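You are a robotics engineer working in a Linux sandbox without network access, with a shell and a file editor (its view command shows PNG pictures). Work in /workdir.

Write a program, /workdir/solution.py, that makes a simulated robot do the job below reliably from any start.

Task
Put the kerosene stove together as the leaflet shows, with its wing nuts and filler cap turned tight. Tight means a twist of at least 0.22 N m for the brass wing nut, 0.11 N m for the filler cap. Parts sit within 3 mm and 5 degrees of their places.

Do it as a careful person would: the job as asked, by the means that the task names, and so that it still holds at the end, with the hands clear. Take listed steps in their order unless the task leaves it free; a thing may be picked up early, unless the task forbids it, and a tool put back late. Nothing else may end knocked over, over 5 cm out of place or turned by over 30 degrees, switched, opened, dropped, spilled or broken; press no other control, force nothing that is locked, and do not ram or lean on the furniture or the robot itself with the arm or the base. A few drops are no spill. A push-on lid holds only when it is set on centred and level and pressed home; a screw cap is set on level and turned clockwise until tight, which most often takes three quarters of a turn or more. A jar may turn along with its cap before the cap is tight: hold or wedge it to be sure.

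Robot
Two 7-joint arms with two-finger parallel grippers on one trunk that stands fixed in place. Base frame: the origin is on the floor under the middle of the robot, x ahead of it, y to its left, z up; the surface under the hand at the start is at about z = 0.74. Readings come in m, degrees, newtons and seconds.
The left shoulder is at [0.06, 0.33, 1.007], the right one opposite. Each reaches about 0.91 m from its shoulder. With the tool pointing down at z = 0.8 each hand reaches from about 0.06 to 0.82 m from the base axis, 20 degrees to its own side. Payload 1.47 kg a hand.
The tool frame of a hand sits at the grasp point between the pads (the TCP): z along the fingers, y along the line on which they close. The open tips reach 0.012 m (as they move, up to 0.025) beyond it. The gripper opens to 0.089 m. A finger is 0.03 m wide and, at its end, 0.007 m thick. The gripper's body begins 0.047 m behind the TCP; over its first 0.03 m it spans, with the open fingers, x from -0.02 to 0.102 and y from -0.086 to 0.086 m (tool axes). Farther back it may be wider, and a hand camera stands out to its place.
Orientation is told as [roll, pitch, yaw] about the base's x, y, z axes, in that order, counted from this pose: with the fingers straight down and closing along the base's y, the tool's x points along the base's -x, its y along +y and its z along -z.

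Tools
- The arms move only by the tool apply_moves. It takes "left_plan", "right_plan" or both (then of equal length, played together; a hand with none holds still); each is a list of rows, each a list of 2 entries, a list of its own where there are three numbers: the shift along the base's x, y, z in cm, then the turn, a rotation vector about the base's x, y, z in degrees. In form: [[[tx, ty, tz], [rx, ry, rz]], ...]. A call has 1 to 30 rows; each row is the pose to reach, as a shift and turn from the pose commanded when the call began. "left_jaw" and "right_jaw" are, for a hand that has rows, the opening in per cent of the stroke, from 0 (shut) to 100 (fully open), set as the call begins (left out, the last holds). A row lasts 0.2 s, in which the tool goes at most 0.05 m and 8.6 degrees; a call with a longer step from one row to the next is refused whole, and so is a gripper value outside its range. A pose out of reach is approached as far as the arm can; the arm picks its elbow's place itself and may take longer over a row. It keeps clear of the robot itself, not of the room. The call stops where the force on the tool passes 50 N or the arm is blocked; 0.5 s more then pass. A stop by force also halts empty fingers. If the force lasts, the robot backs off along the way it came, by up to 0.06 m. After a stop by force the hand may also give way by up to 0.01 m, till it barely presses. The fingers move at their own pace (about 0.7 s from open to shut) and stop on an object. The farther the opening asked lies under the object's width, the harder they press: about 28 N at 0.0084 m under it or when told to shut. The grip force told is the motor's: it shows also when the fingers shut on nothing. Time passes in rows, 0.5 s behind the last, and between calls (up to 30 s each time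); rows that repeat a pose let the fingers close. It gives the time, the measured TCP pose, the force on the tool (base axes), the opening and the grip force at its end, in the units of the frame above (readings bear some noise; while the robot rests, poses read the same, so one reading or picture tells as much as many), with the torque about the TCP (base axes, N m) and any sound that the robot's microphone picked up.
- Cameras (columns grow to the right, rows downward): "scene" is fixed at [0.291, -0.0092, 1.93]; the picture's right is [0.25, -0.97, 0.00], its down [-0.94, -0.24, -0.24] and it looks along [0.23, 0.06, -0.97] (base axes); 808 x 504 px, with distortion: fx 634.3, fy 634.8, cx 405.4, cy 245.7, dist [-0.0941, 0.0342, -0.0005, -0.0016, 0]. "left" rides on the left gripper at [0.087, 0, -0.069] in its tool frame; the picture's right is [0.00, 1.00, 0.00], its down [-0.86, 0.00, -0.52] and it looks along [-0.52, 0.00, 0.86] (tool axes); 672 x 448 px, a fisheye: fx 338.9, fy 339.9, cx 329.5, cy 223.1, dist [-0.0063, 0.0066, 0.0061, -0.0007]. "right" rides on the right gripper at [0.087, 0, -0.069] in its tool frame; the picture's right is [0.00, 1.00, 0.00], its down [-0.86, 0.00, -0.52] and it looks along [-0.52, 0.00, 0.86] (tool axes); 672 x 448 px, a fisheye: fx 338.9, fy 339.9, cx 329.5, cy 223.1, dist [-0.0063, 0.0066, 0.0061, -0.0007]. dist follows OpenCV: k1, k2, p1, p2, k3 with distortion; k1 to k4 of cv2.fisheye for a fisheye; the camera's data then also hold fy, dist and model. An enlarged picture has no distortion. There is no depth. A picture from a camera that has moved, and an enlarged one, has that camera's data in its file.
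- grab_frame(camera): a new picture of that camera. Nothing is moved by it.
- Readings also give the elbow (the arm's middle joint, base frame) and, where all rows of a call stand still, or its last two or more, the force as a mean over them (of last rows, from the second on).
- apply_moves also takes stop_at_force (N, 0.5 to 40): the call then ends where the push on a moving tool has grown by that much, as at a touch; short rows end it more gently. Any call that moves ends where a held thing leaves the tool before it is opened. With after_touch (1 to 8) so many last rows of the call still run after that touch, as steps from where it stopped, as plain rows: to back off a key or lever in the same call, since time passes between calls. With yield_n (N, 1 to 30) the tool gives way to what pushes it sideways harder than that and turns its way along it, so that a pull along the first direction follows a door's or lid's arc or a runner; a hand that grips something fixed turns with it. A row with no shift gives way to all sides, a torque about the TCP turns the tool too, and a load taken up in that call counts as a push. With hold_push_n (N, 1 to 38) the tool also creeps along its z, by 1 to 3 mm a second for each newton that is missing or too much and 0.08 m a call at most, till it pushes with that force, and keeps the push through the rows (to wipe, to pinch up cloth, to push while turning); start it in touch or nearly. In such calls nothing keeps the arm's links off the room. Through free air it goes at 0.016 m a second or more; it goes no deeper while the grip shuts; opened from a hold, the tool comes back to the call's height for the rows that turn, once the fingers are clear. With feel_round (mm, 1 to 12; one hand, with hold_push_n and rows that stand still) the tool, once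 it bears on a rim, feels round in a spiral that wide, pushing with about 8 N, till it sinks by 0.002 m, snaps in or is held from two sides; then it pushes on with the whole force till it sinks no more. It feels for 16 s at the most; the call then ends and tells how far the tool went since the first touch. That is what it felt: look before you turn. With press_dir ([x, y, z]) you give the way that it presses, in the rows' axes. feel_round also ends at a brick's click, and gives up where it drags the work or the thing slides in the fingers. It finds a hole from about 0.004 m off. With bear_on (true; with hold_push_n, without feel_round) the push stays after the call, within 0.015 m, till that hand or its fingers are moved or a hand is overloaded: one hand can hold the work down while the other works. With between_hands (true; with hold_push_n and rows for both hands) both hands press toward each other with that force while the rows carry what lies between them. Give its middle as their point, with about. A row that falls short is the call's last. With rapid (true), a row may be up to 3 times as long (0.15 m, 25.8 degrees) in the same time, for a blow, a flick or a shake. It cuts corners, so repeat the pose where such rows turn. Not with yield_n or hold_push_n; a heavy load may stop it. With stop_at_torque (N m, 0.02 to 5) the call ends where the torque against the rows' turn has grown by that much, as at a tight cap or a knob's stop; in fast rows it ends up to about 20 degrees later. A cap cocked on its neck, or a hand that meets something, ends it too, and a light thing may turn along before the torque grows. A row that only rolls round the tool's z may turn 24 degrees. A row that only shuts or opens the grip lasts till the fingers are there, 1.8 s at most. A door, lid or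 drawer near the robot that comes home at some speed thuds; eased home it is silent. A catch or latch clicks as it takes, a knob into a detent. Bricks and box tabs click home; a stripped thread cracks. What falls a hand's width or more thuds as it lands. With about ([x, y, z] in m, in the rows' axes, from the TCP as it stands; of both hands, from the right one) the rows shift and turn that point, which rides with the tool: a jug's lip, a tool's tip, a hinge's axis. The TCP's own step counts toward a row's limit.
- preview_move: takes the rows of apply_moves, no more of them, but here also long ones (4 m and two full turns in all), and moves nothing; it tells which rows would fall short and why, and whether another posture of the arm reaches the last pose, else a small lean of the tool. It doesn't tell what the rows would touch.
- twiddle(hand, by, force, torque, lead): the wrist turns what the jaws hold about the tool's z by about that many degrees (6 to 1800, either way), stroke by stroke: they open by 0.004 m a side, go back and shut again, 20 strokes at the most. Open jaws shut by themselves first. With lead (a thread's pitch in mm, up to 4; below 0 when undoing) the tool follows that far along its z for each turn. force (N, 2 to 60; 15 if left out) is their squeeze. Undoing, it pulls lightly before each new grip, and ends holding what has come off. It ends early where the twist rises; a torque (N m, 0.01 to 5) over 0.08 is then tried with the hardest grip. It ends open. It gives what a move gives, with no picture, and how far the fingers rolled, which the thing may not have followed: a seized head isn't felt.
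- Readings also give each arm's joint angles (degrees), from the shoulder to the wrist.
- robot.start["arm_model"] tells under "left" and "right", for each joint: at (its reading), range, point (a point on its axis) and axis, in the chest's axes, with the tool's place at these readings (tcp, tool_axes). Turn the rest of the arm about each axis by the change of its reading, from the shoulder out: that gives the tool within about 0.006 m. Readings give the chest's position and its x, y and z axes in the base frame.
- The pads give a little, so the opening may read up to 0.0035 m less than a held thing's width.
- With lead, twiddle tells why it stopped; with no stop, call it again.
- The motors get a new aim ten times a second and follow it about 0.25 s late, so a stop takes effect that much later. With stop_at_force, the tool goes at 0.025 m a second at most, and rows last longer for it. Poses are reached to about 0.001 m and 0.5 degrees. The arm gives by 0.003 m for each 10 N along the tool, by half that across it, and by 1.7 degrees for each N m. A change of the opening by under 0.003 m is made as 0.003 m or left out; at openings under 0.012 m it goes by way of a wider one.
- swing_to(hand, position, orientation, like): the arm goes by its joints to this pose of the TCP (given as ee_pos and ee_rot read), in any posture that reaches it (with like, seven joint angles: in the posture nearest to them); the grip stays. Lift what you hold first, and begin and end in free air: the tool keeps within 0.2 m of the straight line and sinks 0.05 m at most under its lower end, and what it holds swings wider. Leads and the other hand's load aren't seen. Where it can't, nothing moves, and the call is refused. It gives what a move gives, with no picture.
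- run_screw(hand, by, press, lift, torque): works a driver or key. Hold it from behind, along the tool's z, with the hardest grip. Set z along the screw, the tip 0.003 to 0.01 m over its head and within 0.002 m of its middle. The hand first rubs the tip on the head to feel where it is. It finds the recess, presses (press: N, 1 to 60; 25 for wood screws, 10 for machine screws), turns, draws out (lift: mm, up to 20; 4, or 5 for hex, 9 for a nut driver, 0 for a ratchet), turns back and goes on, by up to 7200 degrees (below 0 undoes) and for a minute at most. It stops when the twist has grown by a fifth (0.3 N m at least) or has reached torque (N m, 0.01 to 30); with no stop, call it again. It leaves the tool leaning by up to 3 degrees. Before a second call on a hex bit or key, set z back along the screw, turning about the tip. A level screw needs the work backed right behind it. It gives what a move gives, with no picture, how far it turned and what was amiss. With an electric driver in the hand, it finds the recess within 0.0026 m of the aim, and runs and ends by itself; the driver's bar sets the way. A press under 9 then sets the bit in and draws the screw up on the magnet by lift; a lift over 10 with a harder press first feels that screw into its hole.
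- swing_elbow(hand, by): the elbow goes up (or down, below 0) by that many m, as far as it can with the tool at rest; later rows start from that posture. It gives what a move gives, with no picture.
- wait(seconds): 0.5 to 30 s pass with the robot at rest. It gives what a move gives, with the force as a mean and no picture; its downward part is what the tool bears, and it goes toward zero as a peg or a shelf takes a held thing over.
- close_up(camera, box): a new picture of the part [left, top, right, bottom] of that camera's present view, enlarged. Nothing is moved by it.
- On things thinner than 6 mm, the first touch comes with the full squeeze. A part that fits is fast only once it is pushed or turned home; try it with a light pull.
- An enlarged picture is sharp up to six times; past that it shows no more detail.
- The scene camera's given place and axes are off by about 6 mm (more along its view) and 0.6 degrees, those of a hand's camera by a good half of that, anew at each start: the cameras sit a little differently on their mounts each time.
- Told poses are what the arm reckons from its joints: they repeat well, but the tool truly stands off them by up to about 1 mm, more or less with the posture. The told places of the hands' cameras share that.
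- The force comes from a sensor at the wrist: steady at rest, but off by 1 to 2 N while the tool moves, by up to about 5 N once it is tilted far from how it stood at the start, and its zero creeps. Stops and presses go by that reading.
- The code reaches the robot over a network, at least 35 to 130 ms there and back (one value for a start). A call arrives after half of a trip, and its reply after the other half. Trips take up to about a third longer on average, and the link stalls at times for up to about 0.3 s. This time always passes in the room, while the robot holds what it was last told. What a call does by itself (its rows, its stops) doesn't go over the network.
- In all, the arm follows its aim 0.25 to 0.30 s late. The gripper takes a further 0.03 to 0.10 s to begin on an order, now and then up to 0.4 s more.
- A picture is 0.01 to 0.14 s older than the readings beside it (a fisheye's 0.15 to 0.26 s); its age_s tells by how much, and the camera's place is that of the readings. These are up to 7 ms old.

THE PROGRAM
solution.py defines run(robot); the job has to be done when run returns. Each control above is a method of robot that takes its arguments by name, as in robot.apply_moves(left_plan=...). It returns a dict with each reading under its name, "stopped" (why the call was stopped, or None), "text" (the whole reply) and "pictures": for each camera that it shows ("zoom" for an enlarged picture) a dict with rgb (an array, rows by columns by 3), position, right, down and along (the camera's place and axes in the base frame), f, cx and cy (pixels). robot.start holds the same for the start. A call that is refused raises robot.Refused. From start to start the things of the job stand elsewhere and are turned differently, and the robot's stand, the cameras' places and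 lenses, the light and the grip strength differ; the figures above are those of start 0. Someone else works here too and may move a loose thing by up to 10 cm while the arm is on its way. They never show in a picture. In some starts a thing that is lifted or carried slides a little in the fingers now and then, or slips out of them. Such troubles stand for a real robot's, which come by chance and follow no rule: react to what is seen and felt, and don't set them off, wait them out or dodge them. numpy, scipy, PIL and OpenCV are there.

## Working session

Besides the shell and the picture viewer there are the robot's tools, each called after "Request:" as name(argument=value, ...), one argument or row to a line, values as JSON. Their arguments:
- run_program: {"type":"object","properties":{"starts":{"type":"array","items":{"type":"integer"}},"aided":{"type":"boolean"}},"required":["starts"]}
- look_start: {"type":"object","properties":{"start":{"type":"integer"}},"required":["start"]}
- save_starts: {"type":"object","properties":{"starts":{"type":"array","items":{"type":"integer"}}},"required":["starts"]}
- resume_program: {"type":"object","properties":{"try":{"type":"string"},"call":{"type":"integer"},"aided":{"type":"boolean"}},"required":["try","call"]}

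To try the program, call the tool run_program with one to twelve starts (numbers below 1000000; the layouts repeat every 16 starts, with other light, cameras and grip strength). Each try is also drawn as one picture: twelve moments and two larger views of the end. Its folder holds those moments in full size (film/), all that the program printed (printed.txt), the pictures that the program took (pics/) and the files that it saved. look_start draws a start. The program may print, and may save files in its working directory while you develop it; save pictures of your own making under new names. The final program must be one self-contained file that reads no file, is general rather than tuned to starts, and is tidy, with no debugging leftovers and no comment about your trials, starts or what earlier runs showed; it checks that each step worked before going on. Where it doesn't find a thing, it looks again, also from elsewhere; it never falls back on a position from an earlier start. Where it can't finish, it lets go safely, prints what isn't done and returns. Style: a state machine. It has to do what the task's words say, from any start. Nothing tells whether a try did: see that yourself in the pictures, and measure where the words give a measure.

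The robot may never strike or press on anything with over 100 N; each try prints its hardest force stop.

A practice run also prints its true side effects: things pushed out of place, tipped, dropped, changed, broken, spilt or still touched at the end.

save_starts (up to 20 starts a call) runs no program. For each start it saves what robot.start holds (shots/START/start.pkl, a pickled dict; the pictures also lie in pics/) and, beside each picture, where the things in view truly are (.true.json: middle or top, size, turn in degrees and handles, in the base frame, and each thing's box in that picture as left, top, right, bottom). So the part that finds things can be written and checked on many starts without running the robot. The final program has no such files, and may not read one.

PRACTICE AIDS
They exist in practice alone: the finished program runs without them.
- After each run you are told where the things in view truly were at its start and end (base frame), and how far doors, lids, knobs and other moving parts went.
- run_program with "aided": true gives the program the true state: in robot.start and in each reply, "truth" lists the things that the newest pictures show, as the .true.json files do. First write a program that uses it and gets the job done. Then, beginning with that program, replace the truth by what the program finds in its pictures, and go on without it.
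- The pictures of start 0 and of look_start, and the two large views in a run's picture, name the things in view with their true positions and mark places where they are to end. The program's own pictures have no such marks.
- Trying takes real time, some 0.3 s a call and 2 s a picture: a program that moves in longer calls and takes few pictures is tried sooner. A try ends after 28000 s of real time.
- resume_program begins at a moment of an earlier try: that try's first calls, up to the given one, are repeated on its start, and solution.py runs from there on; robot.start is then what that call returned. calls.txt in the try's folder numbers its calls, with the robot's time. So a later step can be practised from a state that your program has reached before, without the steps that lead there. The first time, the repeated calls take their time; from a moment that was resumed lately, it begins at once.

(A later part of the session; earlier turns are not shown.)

View /workdir/runs/002_start0/z_leaf.png

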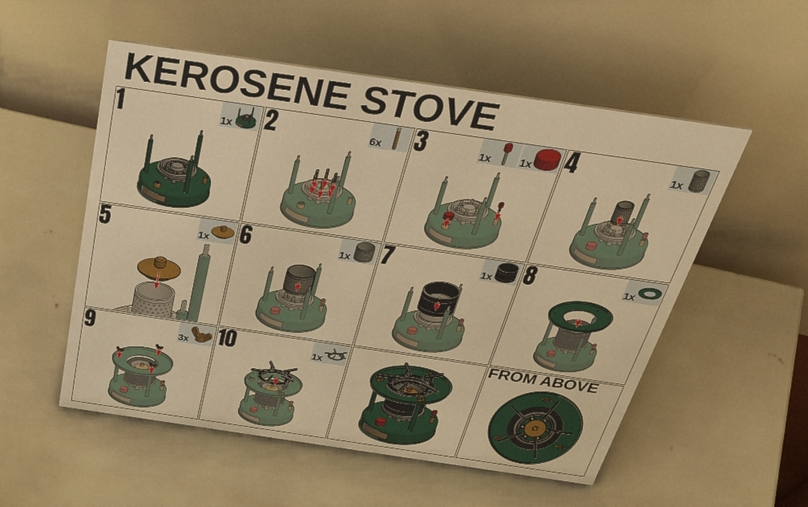

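View /workdir/runs/002_start0/z_l1.png

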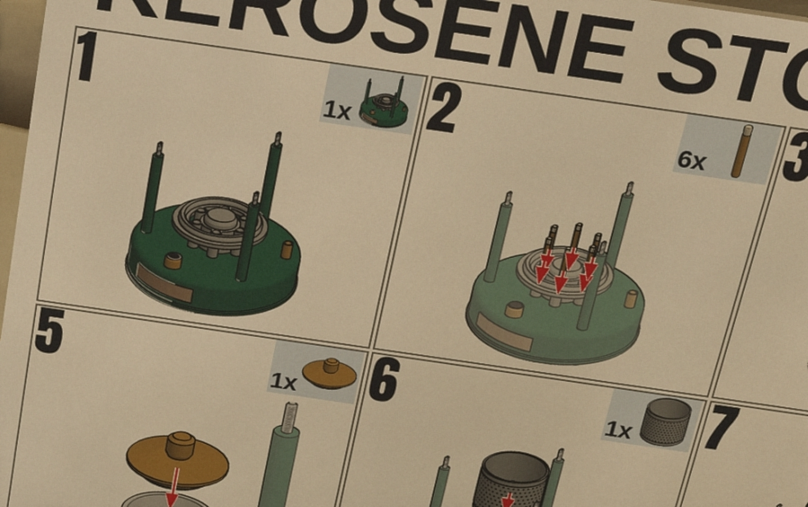

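View /workdir/runs/002_start0/z_l2.png

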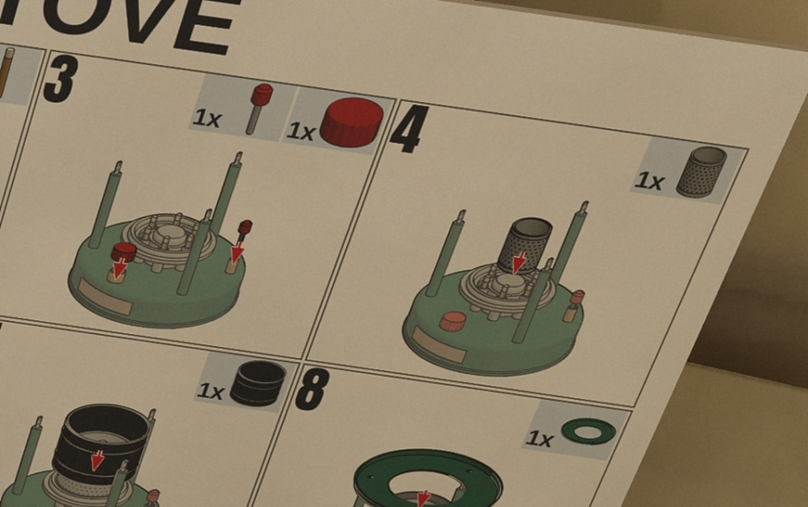

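View /workdir/runs/002_start0/z_l3.png

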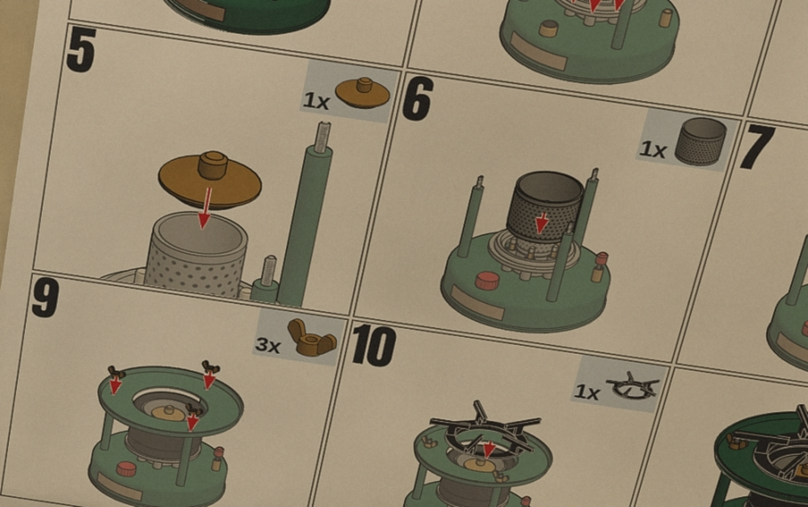

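View /workdir/runs/002_start0/z_l4.png

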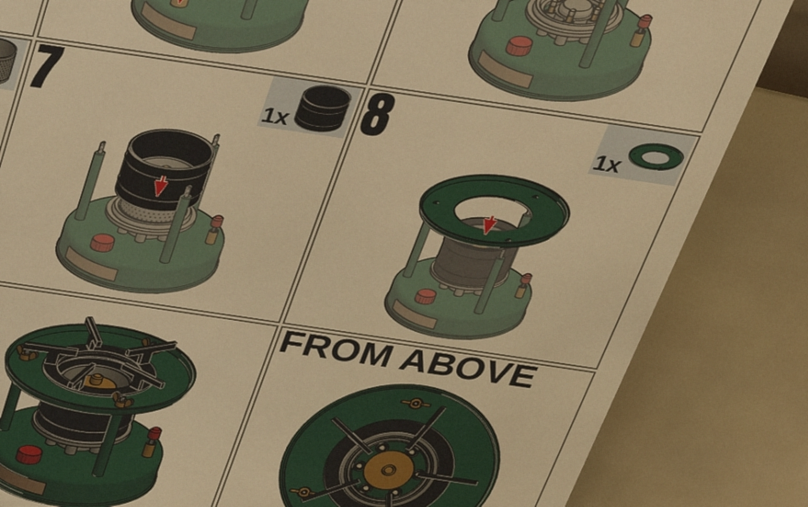

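View /workdir/runs/002_start0/z_l5.png

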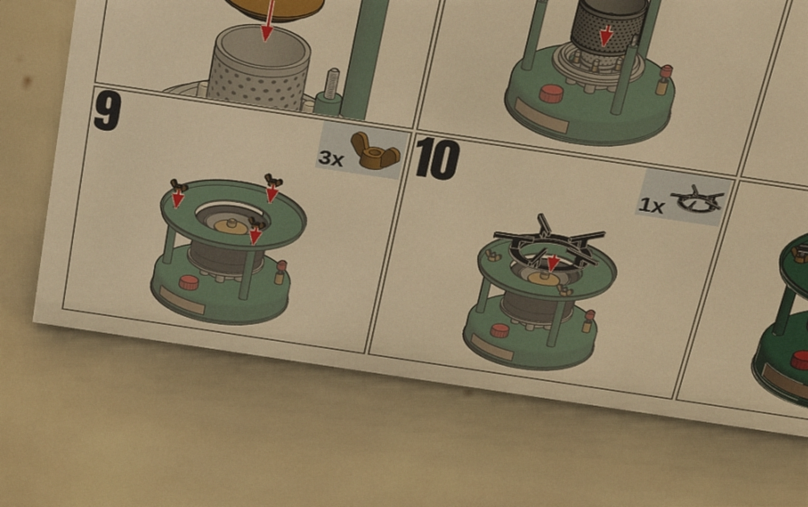

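View /workdir/runs/002_start0/z_l6.png

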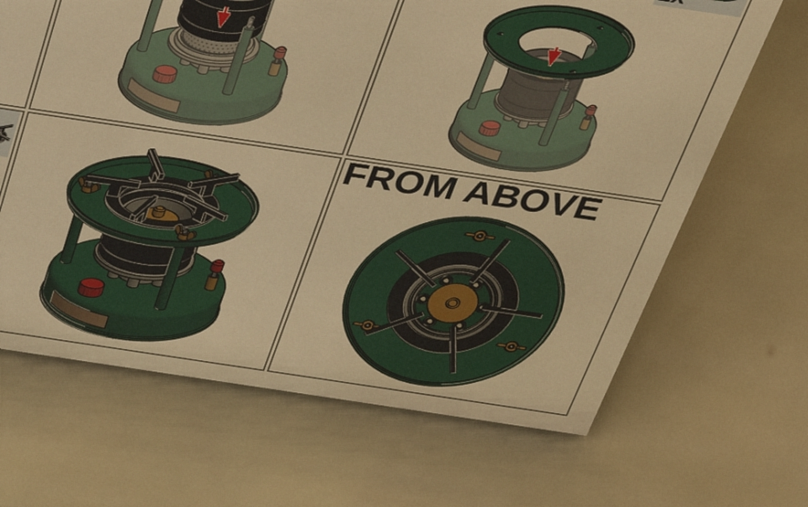

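View /workdir/runs/002_start0/film.png

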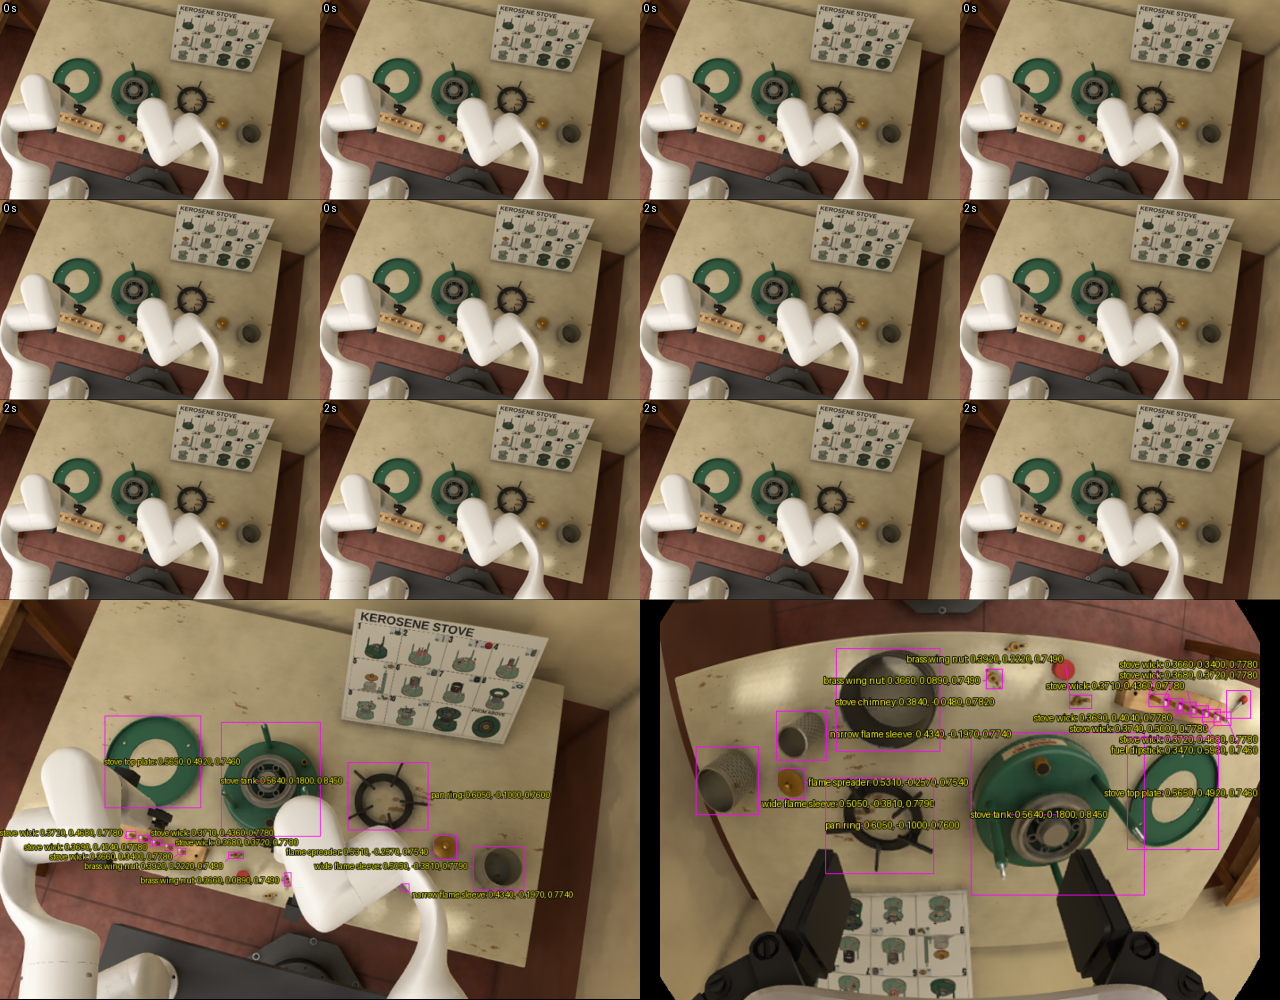

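```bash
cd /workdir; mkdir -p dev v; cat > dev/lay.py <<'EOF'
import pickle, json, numpy as np
from PIL import Image
ims=[]
for s in range(16):
    d=pickle.load(open(f'shots/{s}/start.pkl','rb'))
    ims.append(d['pictures']['scene']['rgb'])
    T={}
    for c in ('scene','left','right'):
        for t in json.load(open(f'shots/{s}/pics/000_{c}.true.json'))['things']:
            T[(t['name'],tuple(t['centre']))]=t
    print('---',s, d['left_ee_pos'], d['right_ee_pos'], d['chest position'], d['pictures']['scene']['position'], d['pictures']['scene']['rgb'].shape,d['pictures']['left']['rgb'].shape, d['pictures']['left']['f'])
    w=[t for k,t in T.items() if k[0]=='stove wick']
    print('  wicks',len(w),w[0]['centre'],w[-1]['centre'],w[0]['yaw'],w[0]['size'])
    for k,t in T.items():
        if k[0]!='stove wick': print('  ',t['name'],t['centre'],t['size'],t['yaw'],t['tilt'])
for g in range(4):
    sub=[np.array(Image.fromarray(i).resize((808,504))) for i in ims[4*g:4*g+4]]
    Image.fromarray(np.vstack([np.hstack(sub[:2]),np.hstack(sub[2:])])).save(f'v/lay{g}.png')
EOF
python3 dev/lay.py
```

```text
--- 0 [0.3932, 0.3612, 1.0424] [0.3908, 0.033, 1.1056] [0.0001, 0.0001, 1.007] [ 0.291  -0.0092  1.93  ] (504, 808, 3) (448, 672, 3) 338.9
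  wicks 6 [0.374, 0.5, 0.778] [0.366, 0.34, 0.778] -93.0 [0.008, 0.008, 0.06]
   stove tank [0.564, 0.18, 0.845] [0.228, 0.228, 0.211] -74.0 0
   fuel dipstick [0.347, 0.596, 0.746] [0.015, 0.015, 0.051] -128.0 83
   narrow flame sleeve [0.434, -0.197, 0.774] [0.052, 0.051, 0.068] -118.0 0
   flame spreader [0.531, -0.257, 0.754] [0.056, 0.056, 0.028] 176.0 0
   wide flame sleeve [0.505, -0.381, 0.779] [0.092, 0.091, 0.078] 106.0 0
   stove chimney [0.384, -0.048, 0.782] [0.12, 0.12, 0.084] -88.0 0
   stove top plate [0.565, 0.492, 0.746] [0.242, 0.238, 0.012] 102.0 0
   pan ring [0.605, -0.1, 0.76] [0.186, 0.196, 0.041] -84.0 0
   brass wing nut [0.392, 0.222, 0.749] [0.034, 0.015, 0.018] -74.0 0
   brass wing nut [0.366, 0.089, 0.749] [0.034, 0.015, 0.018] -141.0 0
--- 1 [0.4164, 0.2025, 1.0643] [0.4266, -0.1794, 1.0378] [0.0, 0.0, 1.007] [0.2516 0.0029 1.9026] (504, 808, 3) (448, 672, 3) 338.9
  wicks 6 [0.299, 0.357, 0.778] [0.3, 0.197, 0.778] -89.0 [0.008, 0.008, 0.06]
   stove tank [0.411, 0.009, 0.845] [0.228, 0.228, 0.211] -88.0 0
   fuel dipstick [0.233, 0.414, 0.746] [0.015, 0.015, 0.051] -82.0 83
   narrow flame sleeve [0.406, -0.406, 0.774] [0.052, 0.051, 0.068] 67.0 0
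   flame spreader [0.501, -0.43, 0.754] [0.056, 0.056, 0.028] 51.0 0
   wide flame sleeve [0.284, -0.437, 0.779] [0.092, 0.091, 0.078] -92.0 0
   stove chimney [0.301, -0.273, 0.782] [0.12, 0.12, 0.084] -112.0 0
   stove top plate [0.553, 0.31, 0.746] [0.242, 0.238, 0.012] -166.0 0
   pan ring [0.518, -0.229, 0.76] [0.186, 0.196, 0.041] -84.0 0
   brass wing nut [0.301, 0.428, 0.749] [0.034, 0.015, 0.018] -2.0 0
   brass wing nut [0.243, 0.109, 0.749] [0.034, 0.015, 0.018] -87.0 0
--- 2 [0.4373, 0.282, 1.0214] [0.3708, -0.1257, 1.0759] [0.0002, -0.0, 1.007] [ 0.2874 -0.0424  1.9327] (504, 808, 3) (448, 672, 3) 338.9
  wicks 6 [0.441, 0.343, 0.778] [0.444, 0.183, 0.778] -89.0 [0.008, 0.008, 0.06]
   stove tank [0.638, 0.077, 0.845] [0.228, 0.228, 0.211] 178.0 0
   fuel dipstick [0.36, 0.344, 0.745] [0.015, 0.015, 0.051] 79.0 78
   narrow flame sleeve [0.561, -0.472, 0.774] [0.052, 0.051, 0.068] 175.0 0
   flame spreader [0.66, -0.419, 0.754] [0.056, 0.056, 0.028] 173.0 0
   wide flame sleeve [0.469, -0.335, 0.779] [0.092, 0.091, 0.078] 19.0 0
   stove chimney [0.42, -0.188, 0.782] [0.12, 0.12, 0.084] 166.0 0
   stove top plate [0.71, 0.405, 0.746] [0.242, 0.238, 0.012] -116.0 0
   pan ring [0.651, -0.25, 0.76] [0.186, 0.196, 0.041] 6.0 0
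   brass wing nut [0.409, 0.017, 0.749] [0.034, 0.015, 0.018] 39.0 0
   brass wing nut [0.483, 0.007, 0.749] [0.034, 0.015, 0.018] -67.0 0
--- 3 [0.2758, 0.6674, 1.082] [0.3896, -0.0402, 1.0988] [0.0, 0.0, 1.007] [ 0.4505 -0.1277  1.9801] (504, 808, 3) (448, 672, 3) 338.9
  wicks 6 [0.571, 0.518, 0.778] [0.6, 0.361, 0.778] -80.0 [0.008, 0.008, 0.06]
   stove tank [0.725, 0.15, 0.845] [0.228, 0.228, 0.211] -90.0 0
   fuel dipstick [0.707, 0.34, 0.746] [0.015, 0.015, 0.051] -172.0 83
   narrow flame sleeve [0.627, -0.341, 0.774] [0.052, 0.051, 0.068] 107.0 0
   flame spreader [0.779, -0.343, 0.754] [0.056, 0.056, 0.028] 126.0 0
   wide flame sleeve [0.614, -0.222, 0.779] [0.092, 0.091, 0.078] 15.0 0
   stove chimney [0.607, -0.066, 0.782] [0.12, 0.12, 0.084] -82.0 0
   stove top plate [0.787, 0.519, 0.746] [0.242, 0.238, 0.012] -178.0 0
   pan ring [0.814, -0.116, 0.76] [0.186, 0.196, 0.041] -94.0 0
   brass wing nut [0.84, 0.329, 0.749] [0.034, 0.015, 0.018] -114.0 0
   brass wing nut [0.558, 0.276, 0.749] [0.034, 0.015, 0.018] -144.0 0
--- 4 [0.4641, 0.3551, 1.0657] [0.388, -0.0533, 1.0636] [-0.0, -0.0001, 1.0068] [-0.0594  0.2244  2.1432] (504, 808, 3) (448, 672, 3) 338.9
  wicks 6 [0.341, 0.406, 0.778] [0.346, 0.246, 0.778] -88.0 [0.008, 0.008, 0.06]
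   stove tank [0.498, 0.05, 0.845] [0.228, 0.228, 0.211] -94.0 0
   fuel dipstick [0.312, 0.467, 0.746] [0.015, 0.015, 0.051] 71.0 83
   narrow flame sleeve [0.463, -0.431, 0.774] [0.052, 0.051, 0.068] 41.0 0
   flame spreader [0.551, -0.403, 0.754] [0.056, 0.056, 0.028] 112.0 0
   wide flame sleeve [0.342, -0.399, 0.779] [0.092, 0.091, 0.078] 42.0 0
   stove chimney [0.335, -0.161, 0.782] [0.12, 0.12, 0.084] -95.0 0
   stove top plate [0.583, 0.352, 0.746] [0.242, 0.238, 0.012] -77.0 0
   pan ring [0.552, -0.216, 0.76] [0.186, 0.196, 0.041] -95.0 0
   brass wing nut [0.409, 0.457, 0.749] [0.034, 0.015, 0.018] -62.0 0
   brass wing nut [0.33, 0.099, 0.749] [0.034, 0.015, 0.018] 156.0 0
--- 5 [0.3827, 0.2611, 1.1178] [0.4844, -0.0859, 1.0793] [-0.0002, -0.0001, 1.0071] [ 0.2884 -0.3128  1.8457] (504, 808, 3) (448, 672, 3) 338.9
  wicks 6 [0.335, 0.479, 0.778] [0.358, 0.321, 0.778] -82.0 [0.008, 0.008, 0.06]
   stove tank [0.482, 0.057, 0.845] [0.228, 0.228, 0.211] -90.0 0
   fuel dipstick [0.325, 0.311, 0.746] [0.015, 0.015, 0.051] -170.0 83
   narrow flame sleeve [0.438, -0.412, 0.774] [0.052, 0.051, 0.068] -22.0 0
   flame spreader [0.543, -0.424, 0.754] [0.056, 0.056, 0.028] 110.0 0
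   wide flame sleeve [0.324, -0.384, 0.779] [0.092, 0.091, 0.078] -16.0 0
   stove chimney [0.342, -0.165, 0.782] [0.12, 0.12, 0.084] -92.0 0
   stove top plate [0.552, 0.33, 0.746] [0.242, 0.238, 0.012] 93.0 0
   pan ring [0.548, -0.227, 0.76] [0.186, 0.196, 0.041] -102.0 0
   brass wing nut [0.283, 0.192, 0.749] [0.034, 0.015, 0.018] -19.0 0
   brass wing nut [0.318, -0.029, 0.749] [0.034, 0.015, 0.018] 110.0 0
--- 6 [0.3961, 0.3576, 1.0466] [0.3852, -0.0718, 1.1059] [-0.0001, 0.0001, 1.0069] [ 0.058  -0.1131  2.2398] (504, 808, 3) (448, 672, 3) 338.9
  wicks 6 [0.426, 0.47, 0.778] [0.413, 0.311, 0.778] -94.0 [0.008, 0.008, 0.06]
   stove tank [0.59, 0.129, 0.845] [0.228, 0.228, 0.211] -90.0 0
   fuel dipstick [0.455, 0.435, 0.746] [0.015, 0.015, 0.051] 164.0 83
   narrow flame sleeve [0.543, -0.365, 0.774] [0.052, 0.051, 0.068] -111.0 0
   flame spreader [0.698, -0.393, 0.754] [0.056, 0.056, 0.028] -163.0 0
   wide flame sleeve [0.465, -0.256, 0.779] [0.092, 0.091, 0.078] -78.0 0
   stove chimney [0.432, -0.109, 0.782] [0.12, 0.12, 0.084] -85.0 0
   stove top plate [0.66, 0.447, 0.746] [0.242, 0.238, 0.012] -114.0 0
   pan ring [0.656, -0.182, 0.76] [0.186, 0.196, 0.041] -101.0 0
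   brass wing nut [0.41, 0.198, 0.749] [0.034, 0.015, 0.018] -52.0 0
   brass wing nut [0.39, 0.122, 0.749] [0.034, 0.015, 0.018] 37.0 0
--- 7 [0.3897, 0.2488, 1.0932] [0.4288, -0.1746, 1.0635] [0.0001, -0.0, 1.0069] [ 0.2166 -0.1976  1.8704] (504, 808, 3) (448, 672, 3) 338.9
  wicks 6 [0.503, 0.401, 0.778] [0.499, 0.241, 0.778] -91.0 [0.008, 0.008, 0.06]
   stove tank [0.625, 0.05, 0.845] [0.228, 0.228, 0.211] -90.0 0
   fuel dipstick [0.424, 0.472, 0.746] [0.015, 0.015, 0.051] -138.0 83
   narrow flame sleeve [0.773, -0.458, 0.774] [0.052, 0.051, 0.068] 50.0 0
   flame spreader [0.593, -0.445, 0.754] [0.056, 0.056, 0.028] -96.0 0
   wide flame sleeve [0.515, -0.323, 0.779] [0.092, 0.091, 0.078] 160.0 0
   stove chimney [0.503, -0.15, 0.782] [0.12, 0.12, 0.084] -90.0 0
   stove top plate [0.698, 0.352, 0.746] [0.242, 0.238, 0.012] 163.0 0
   pan ring [0.705, -0.215, 0.76] [0.186, 0.196, 0.041] -80.0 0
   brass wing nut [0.428, 0.177, 0.749] [0.034, 0.015, 0.018] 95.0 0
   brass wing nut [0.473, 0.127, 0.749] [0.034, 0.015, 0.018] -39.0 0
--- 8 [0.4204, 0.1942, 1.0343] [0.3698, -0.1299, 1.1147] [0.0, 0.0001, 1.007] [-1.0122  1.7354  1.3453] (504, 808, 3) (448, 672, 3) 338.9
  wicks 6 [0.376, 0.421, 0.778] [0.4, 0.263, 0.778] -81.0 [0.008, 0.008, 0.06]
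   stove tank [0.505, 0.014, 0.845] [0.228, 0.228, 0.211] -89.0 0
   fuel dipstick [0.332, 0.453, 0.746] [0.015, 0.015, 0.051] 117.0 83
   narrow flame sleeve [0.397, -0.494, 0.774] [0.052, 0.051, 0.068] -129.0 0
   flame spreader [0.617, -0.436, 0.754] [0.056, 0.056, 0.028] -27.0 0
   wide flame sleeve [0.408, -0.353, 0.779] [0.092, 0.091, 0.078] -80.0 0
   stove chimney [0.385, -0.186, 0.782] [0.12, 0.12, 0.084] -89.0 0
   stove top plate [0.618, 0.37, 0.746] [0.242, 0.238, 0.012] -119.0 0
   pan ring [0.594, -0.24, 0.76] [0.186, 0.196, 0.041] -98.0 0
   brass wing nut [0.342, -0.086, 0.749] [0.034, 0.015, 0.018] -64.0 0
   brass wing nut [0.314, 0.25, 0.749] [0.034, 0.015, 0.018] 94.0 0
--- 9 [0.2325, 0.6915, 1.0561] [0.4608, -0.0405, 1.0249] [0.0002, -0.0001, 1.007] [-1.5864  1.9396  1.9196] (504, 808, 3) (448, 672, 3) 338.9
  wicks 6 [0.406, 0.577, 0.778] [0.416, 0.417, 0.778] -86.0 [0.008, 0.008, 0.06]
   stove tank [0.575, 0.2, 0.845] [0.228, 0.228, 0.211] -90.0 0
   fuel dipstick [0.477, 0.528, 0.746] [0.015, 0.015, 0.051] 81.0 83
   narrow flame sleeve [0.517, -0.271, 0.774] [0.052, 0.051, 0.068] 130.0 0
   flame spreader [0.645, -0.268, 0.754] [0.056, 0.056, 0.028] 37.0 0
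   wide flame sleeve [0.398, -0.212, 0.779] [0.092, 0.091, 0.078] 161.0 0
   stove chimney [0.457, -0.006, 0.782] [0.12, 0.12, 0.084] -85.0 0
   stove top plate [0.68, 0.489, 0.746] [0.242, 0.238, 0.012] -25.0 0
   pan ring [0.65, -0.073, 0.76] [0.186, 0.196, 0.041] -80.0 0
   brass wing nut [0.419, 0.255, 0.749] [0.034, 0.015, 0.018] 142.0 0
   brass wing nut [0.498, -0.202, 0.749] [0.034, 0.015, 0.018] 154.0 0
--- 10 [0.3994, 0.3545, 1.057] [0.4612, -0.0331, 1.0132] [-0.0001, -0.0, 1.007] [ 0.2912 -0.0637  1.8861] (504, 808, 3) (448, 672, 3) 338.9
  wicks 6 [0.361, 0.513, 0.778] [0.374, 0.353, 0.778] -85.0 [0.008, 0.008, 0.06]
   stove tank [0.564, 0.117, 0.845] [0.228, 0.228, 0.211] -97.0 0
   fuel dipstick [0.318, -0.029, 0.746] [0.015, 0.015, 0.051] -74.0 82
   narrow flame sleeve [0.593, -0.286, 0.774] [0.052, 0.051, 0.068] 74.0 0
   flame spreader [0.447, -0.374, 0.754] [0.056, 0.056, 0.028] 18.0 0
   wide flame sleeve [0.386, -0.228, 0.779] [0.092, 0.091, 0.078] 103.0 0
   stove chimney [0.408, -0.094, 0.782] [0.12, 0.12, 0.084] -178.0 0
   stove top plate [0.595, 0.439, 0.746] [0.242, 0.238, 0.012] 95.0 0
   pan ring [0.602, -0.127, 0.76] [0.186, 0.196, 0.041] -85.0 0
   brass wing nut [0.36, 0.247, 0.749] [0.034, 0.015, 0.018] -164.0 0
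   brass wing nut [0.356, 0.197, 0.749] [0.034, 0.015, 0.018] -23.0 0
--- 11 [0.4629, 0.3351, 1.0173] [0.3909, -0.033, 1.0619] [-0.0, 0.0, 1.007] [0.4684 0.4331 1.8308] (504, 808, 3) (448, 672, 3) 338.9
  wicks 6 [0.561, 0.54, 0.778] [0.55, 0.381, 0.778] -94.0 [0.008, 0.008, 0.06]
   stove tank [0.714, 0.162, 0.845] [0.228, 0.228, 0.211] -89.0 0
   fuel dipstick [0.513, 0.387, 0.746] [0.015, 0.015, 0.051] -9.0 83
   narrow flame sleeve [0.635, -0.354, 0.774] [0.052, 0.051, 0.068] -13.0 0
   flame spreader [0.773, -0.327, 0.754] [0.056, 0.056, 0.028] -127.0 0
   wide flame sleeve [0.589, -0.206, 0.779] [0.092, 0.091, 0.078] -80.0 0
   stove chimney [0.619, -0.06, 0.782] [0.12, 0.12, 0.084] -93.0 0
   stove top plate [0.755, 0.42, 0.746] [0.242, 0.238, 0.012] -90.0 0
   pan ring [0.814, -0.156, 0.76] [0.186, 0.196, 0.041] -93.0 0
   brass wing nut [0.682, 0.583, 0.749] [0.034, 0.015, 0.018] -80.0 0
   brass wing nut [0.559, 0.249, 0.749] [0.034, 0.015, 0.018] 36.0 0
--- 12 [0.4212, 0.4409, 1.07] [0.461, 0.0405, 1.0391] [-0.0, 0.0, 1.007] [ 0.222  -0.0181  1.8908] (504, 808, 3) (448, 672, 3) 338.9
  wicks 6 [0.373, 0.568, 0.778] [0.375, 0.408, 0.778] -89.0 [0.008, 0.008, 0.06]
   stove tank [0.544, 0.228, 0.845] [0.228, 0.228, 0.211] -83.0 0
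   fuel dipstick [0.37, 0.65, 0.746] [0.015, 0.015, 0.051] 61.0 83
   narrow flame sleeve [0.487, -0.241, 0.774] [0.052, 0.051, 0.068] -174.0 0
   flame spreader [0.673, -0.234, 0.754] [0.056, 0.056, 0.028] 25.0 0
   wide flame sleeve [0.392, -0.136, 0.779] [0.092, 0.091, 0.078] -112.0 0
   stove chimney [0.386, 0.014, 0.782] [0.12, 0.12, 0.084] -97.0 0
   stove top plate [0.581, 0.501, 0.746] [0.242, 0.238, 0.012] 93.0 0
   pan ring [0.6, -0.036, 0.76] [0.186, 0.196, 0.041] 102.0 0
   brass wing nut [0.387, 0.212, 0.749] [0.034, 0.015, 0.018] -109.0 0
   brass wing nut [0.429, 0.556, 0.749] [0.034, 0.015, 0.018] -87.0 0
--- 13 [0.3566, 0.1636, 1.112] [0.3668, -0.1369, 1.1107] [-0.0, -0.0001, 1.007] [ 0.3676 -0.2228  1.8979] (504, 808, 3) (448, 672, 3) 338.9
  wicks 6 [0.442, 0.409, 0.778] [0.428, 0.25, 0.778] -95.0 [0.008, 0.008, 0.06]
   stove tank [0.575, 0.05, 0.845] [0.228, 0.228, 0.211] -90.0 0
   fuel dipstick [0.375, 0.341, 0.746] [0.015, 0.015, 0.051] -1.0 83
   narrow flame sleeve [0.61, -0.355, 0.774] [0.052, 0.051, 0.068] -68.0 0
   flame spreader [0.635, -0.485, 0.754] [0.056, 0.056, 0.028] 152.0 0
   wide flame sleeve [0.429, -0.325, 0.779] [0.092, 0.091, 0.078] -57.0 0
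   stove chimney [0.455, -0.149, 0.782] [0.12, 0.12, 0.084] -95.0 0
   stove top plate [0.626, 0.346, 0.746] [0.242, 0.238, 0.012] -98.0 0
   pan ring [0.665, -0.177, 0.76] [0.186, 0.196, 0.041] -88.0 0
   brass wing nut [0.427, 0.153, 0.749] [0.034, 0.015, 0.018] 93.0 0
   brass wing nut [0.426, 0.11, 0.749] [0.034, 0.015, 0.018] 170.0 0
--- 14 [0.3411, 0.3703, 1.1173] [0.5201, -0.0389, 1.0351] [0.0001, -0.0001, 1.007] [ 0.3048 -0.1013  1.8825] (504, 808, 3) (448, 672, 3) 338.9
  wicks 6 [0.411, 0.544, 0.778] [0.403, 0.384, 0.778] -93.0 [0.008, 0.008, 0.06]
   stove tank [0.653, 0.205, 0.845] [0.228, 0.228, 0.211] -92.0 0
   fuel dipstick [0.387, 0.653, 0.746] [0.015, 0.015, 0.051] -76.0 83
   narrow flame sleeve [0.557, -0.304, 0.774] [0.052, 0.051, 0.068] -110.0 0
   flame spreader [0.669, -0.261, 0.754] [0.056, 0.056, 0.028] 165.0 0
   wide flame sleeve [0.48, -0.134, 0.779] [0.092, 0.091, 0.078] 87.0 0
   stove chimney [0.434, 0.031, 0.782] [0.12, 0.12, 0.084] -94.0 0
   stove top plate [0.606, 0.599, 0.746] [0.242, 0.238, 0.012] 174.0 0
   pan ring [0.651, -0.026, 0.76] [0.186, 0.196, 0.041] -93.0 0
   brass wing nut [0.697, 0.365, 0.749] [0.034, 0.015, 0.018] 173.0 0
   brass wing nut [0.451, 0.18, 0.749] [0.034, 0.015, 0.018] 140.0 0
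--- 15 [0.3775, 0.2673, 1.1073] [0.3831, -0.0803, 1.1173] [0.0001, 0.0, 1.0071] [ 0.2369 -0.0493  1.9004] (504, 808, 3) (448, 672, 3) 338.9
  wicks 6 [0.376, 0.454, 0.778] [0.374, 0.294, 0.778] -90.0 [0.008, 0.008, 0.06]
   stove tank [0.555, 0.099, 0.845] [0.228, 0.228, 0.211] -94.0 0
   fuel dipstick [0.318, 0.053, 0.746] [0.015, 0.015, 0.051] -107.0 82
   narrow flame sleeve [0.542, -0.413, 0.774] [0.052, 0.051, 0.068] 172.0 0
   flame spreader [0.427, -0.222, 0.754] [0.056, 0.056, 0.028] 98.0 0
   wide flame sleeve [0.42, -0.348, 0.779] [0.092, 0.091, 0.078] -128.0 0
   stove chimney [0.403, -0.1, 0.782] [0.12, 0.12, 0.084] -90.0 0
   stove top plate [0.579, 0.406, 0.746] [0.242, 0.238, 0.012] -68.0 0
   pan ring [0.594, -0.149, 0.76] [0.186, 0.196, 0.041] -92.0 0
   brass wing nut [0.36, 0.182, 0.749] [0.034, 0.015, 0.018] -176.0 0
   brass wing nut [0.312, 0.343, 0.749] [0.034, 0.015, 0.018] 98.0 0
```

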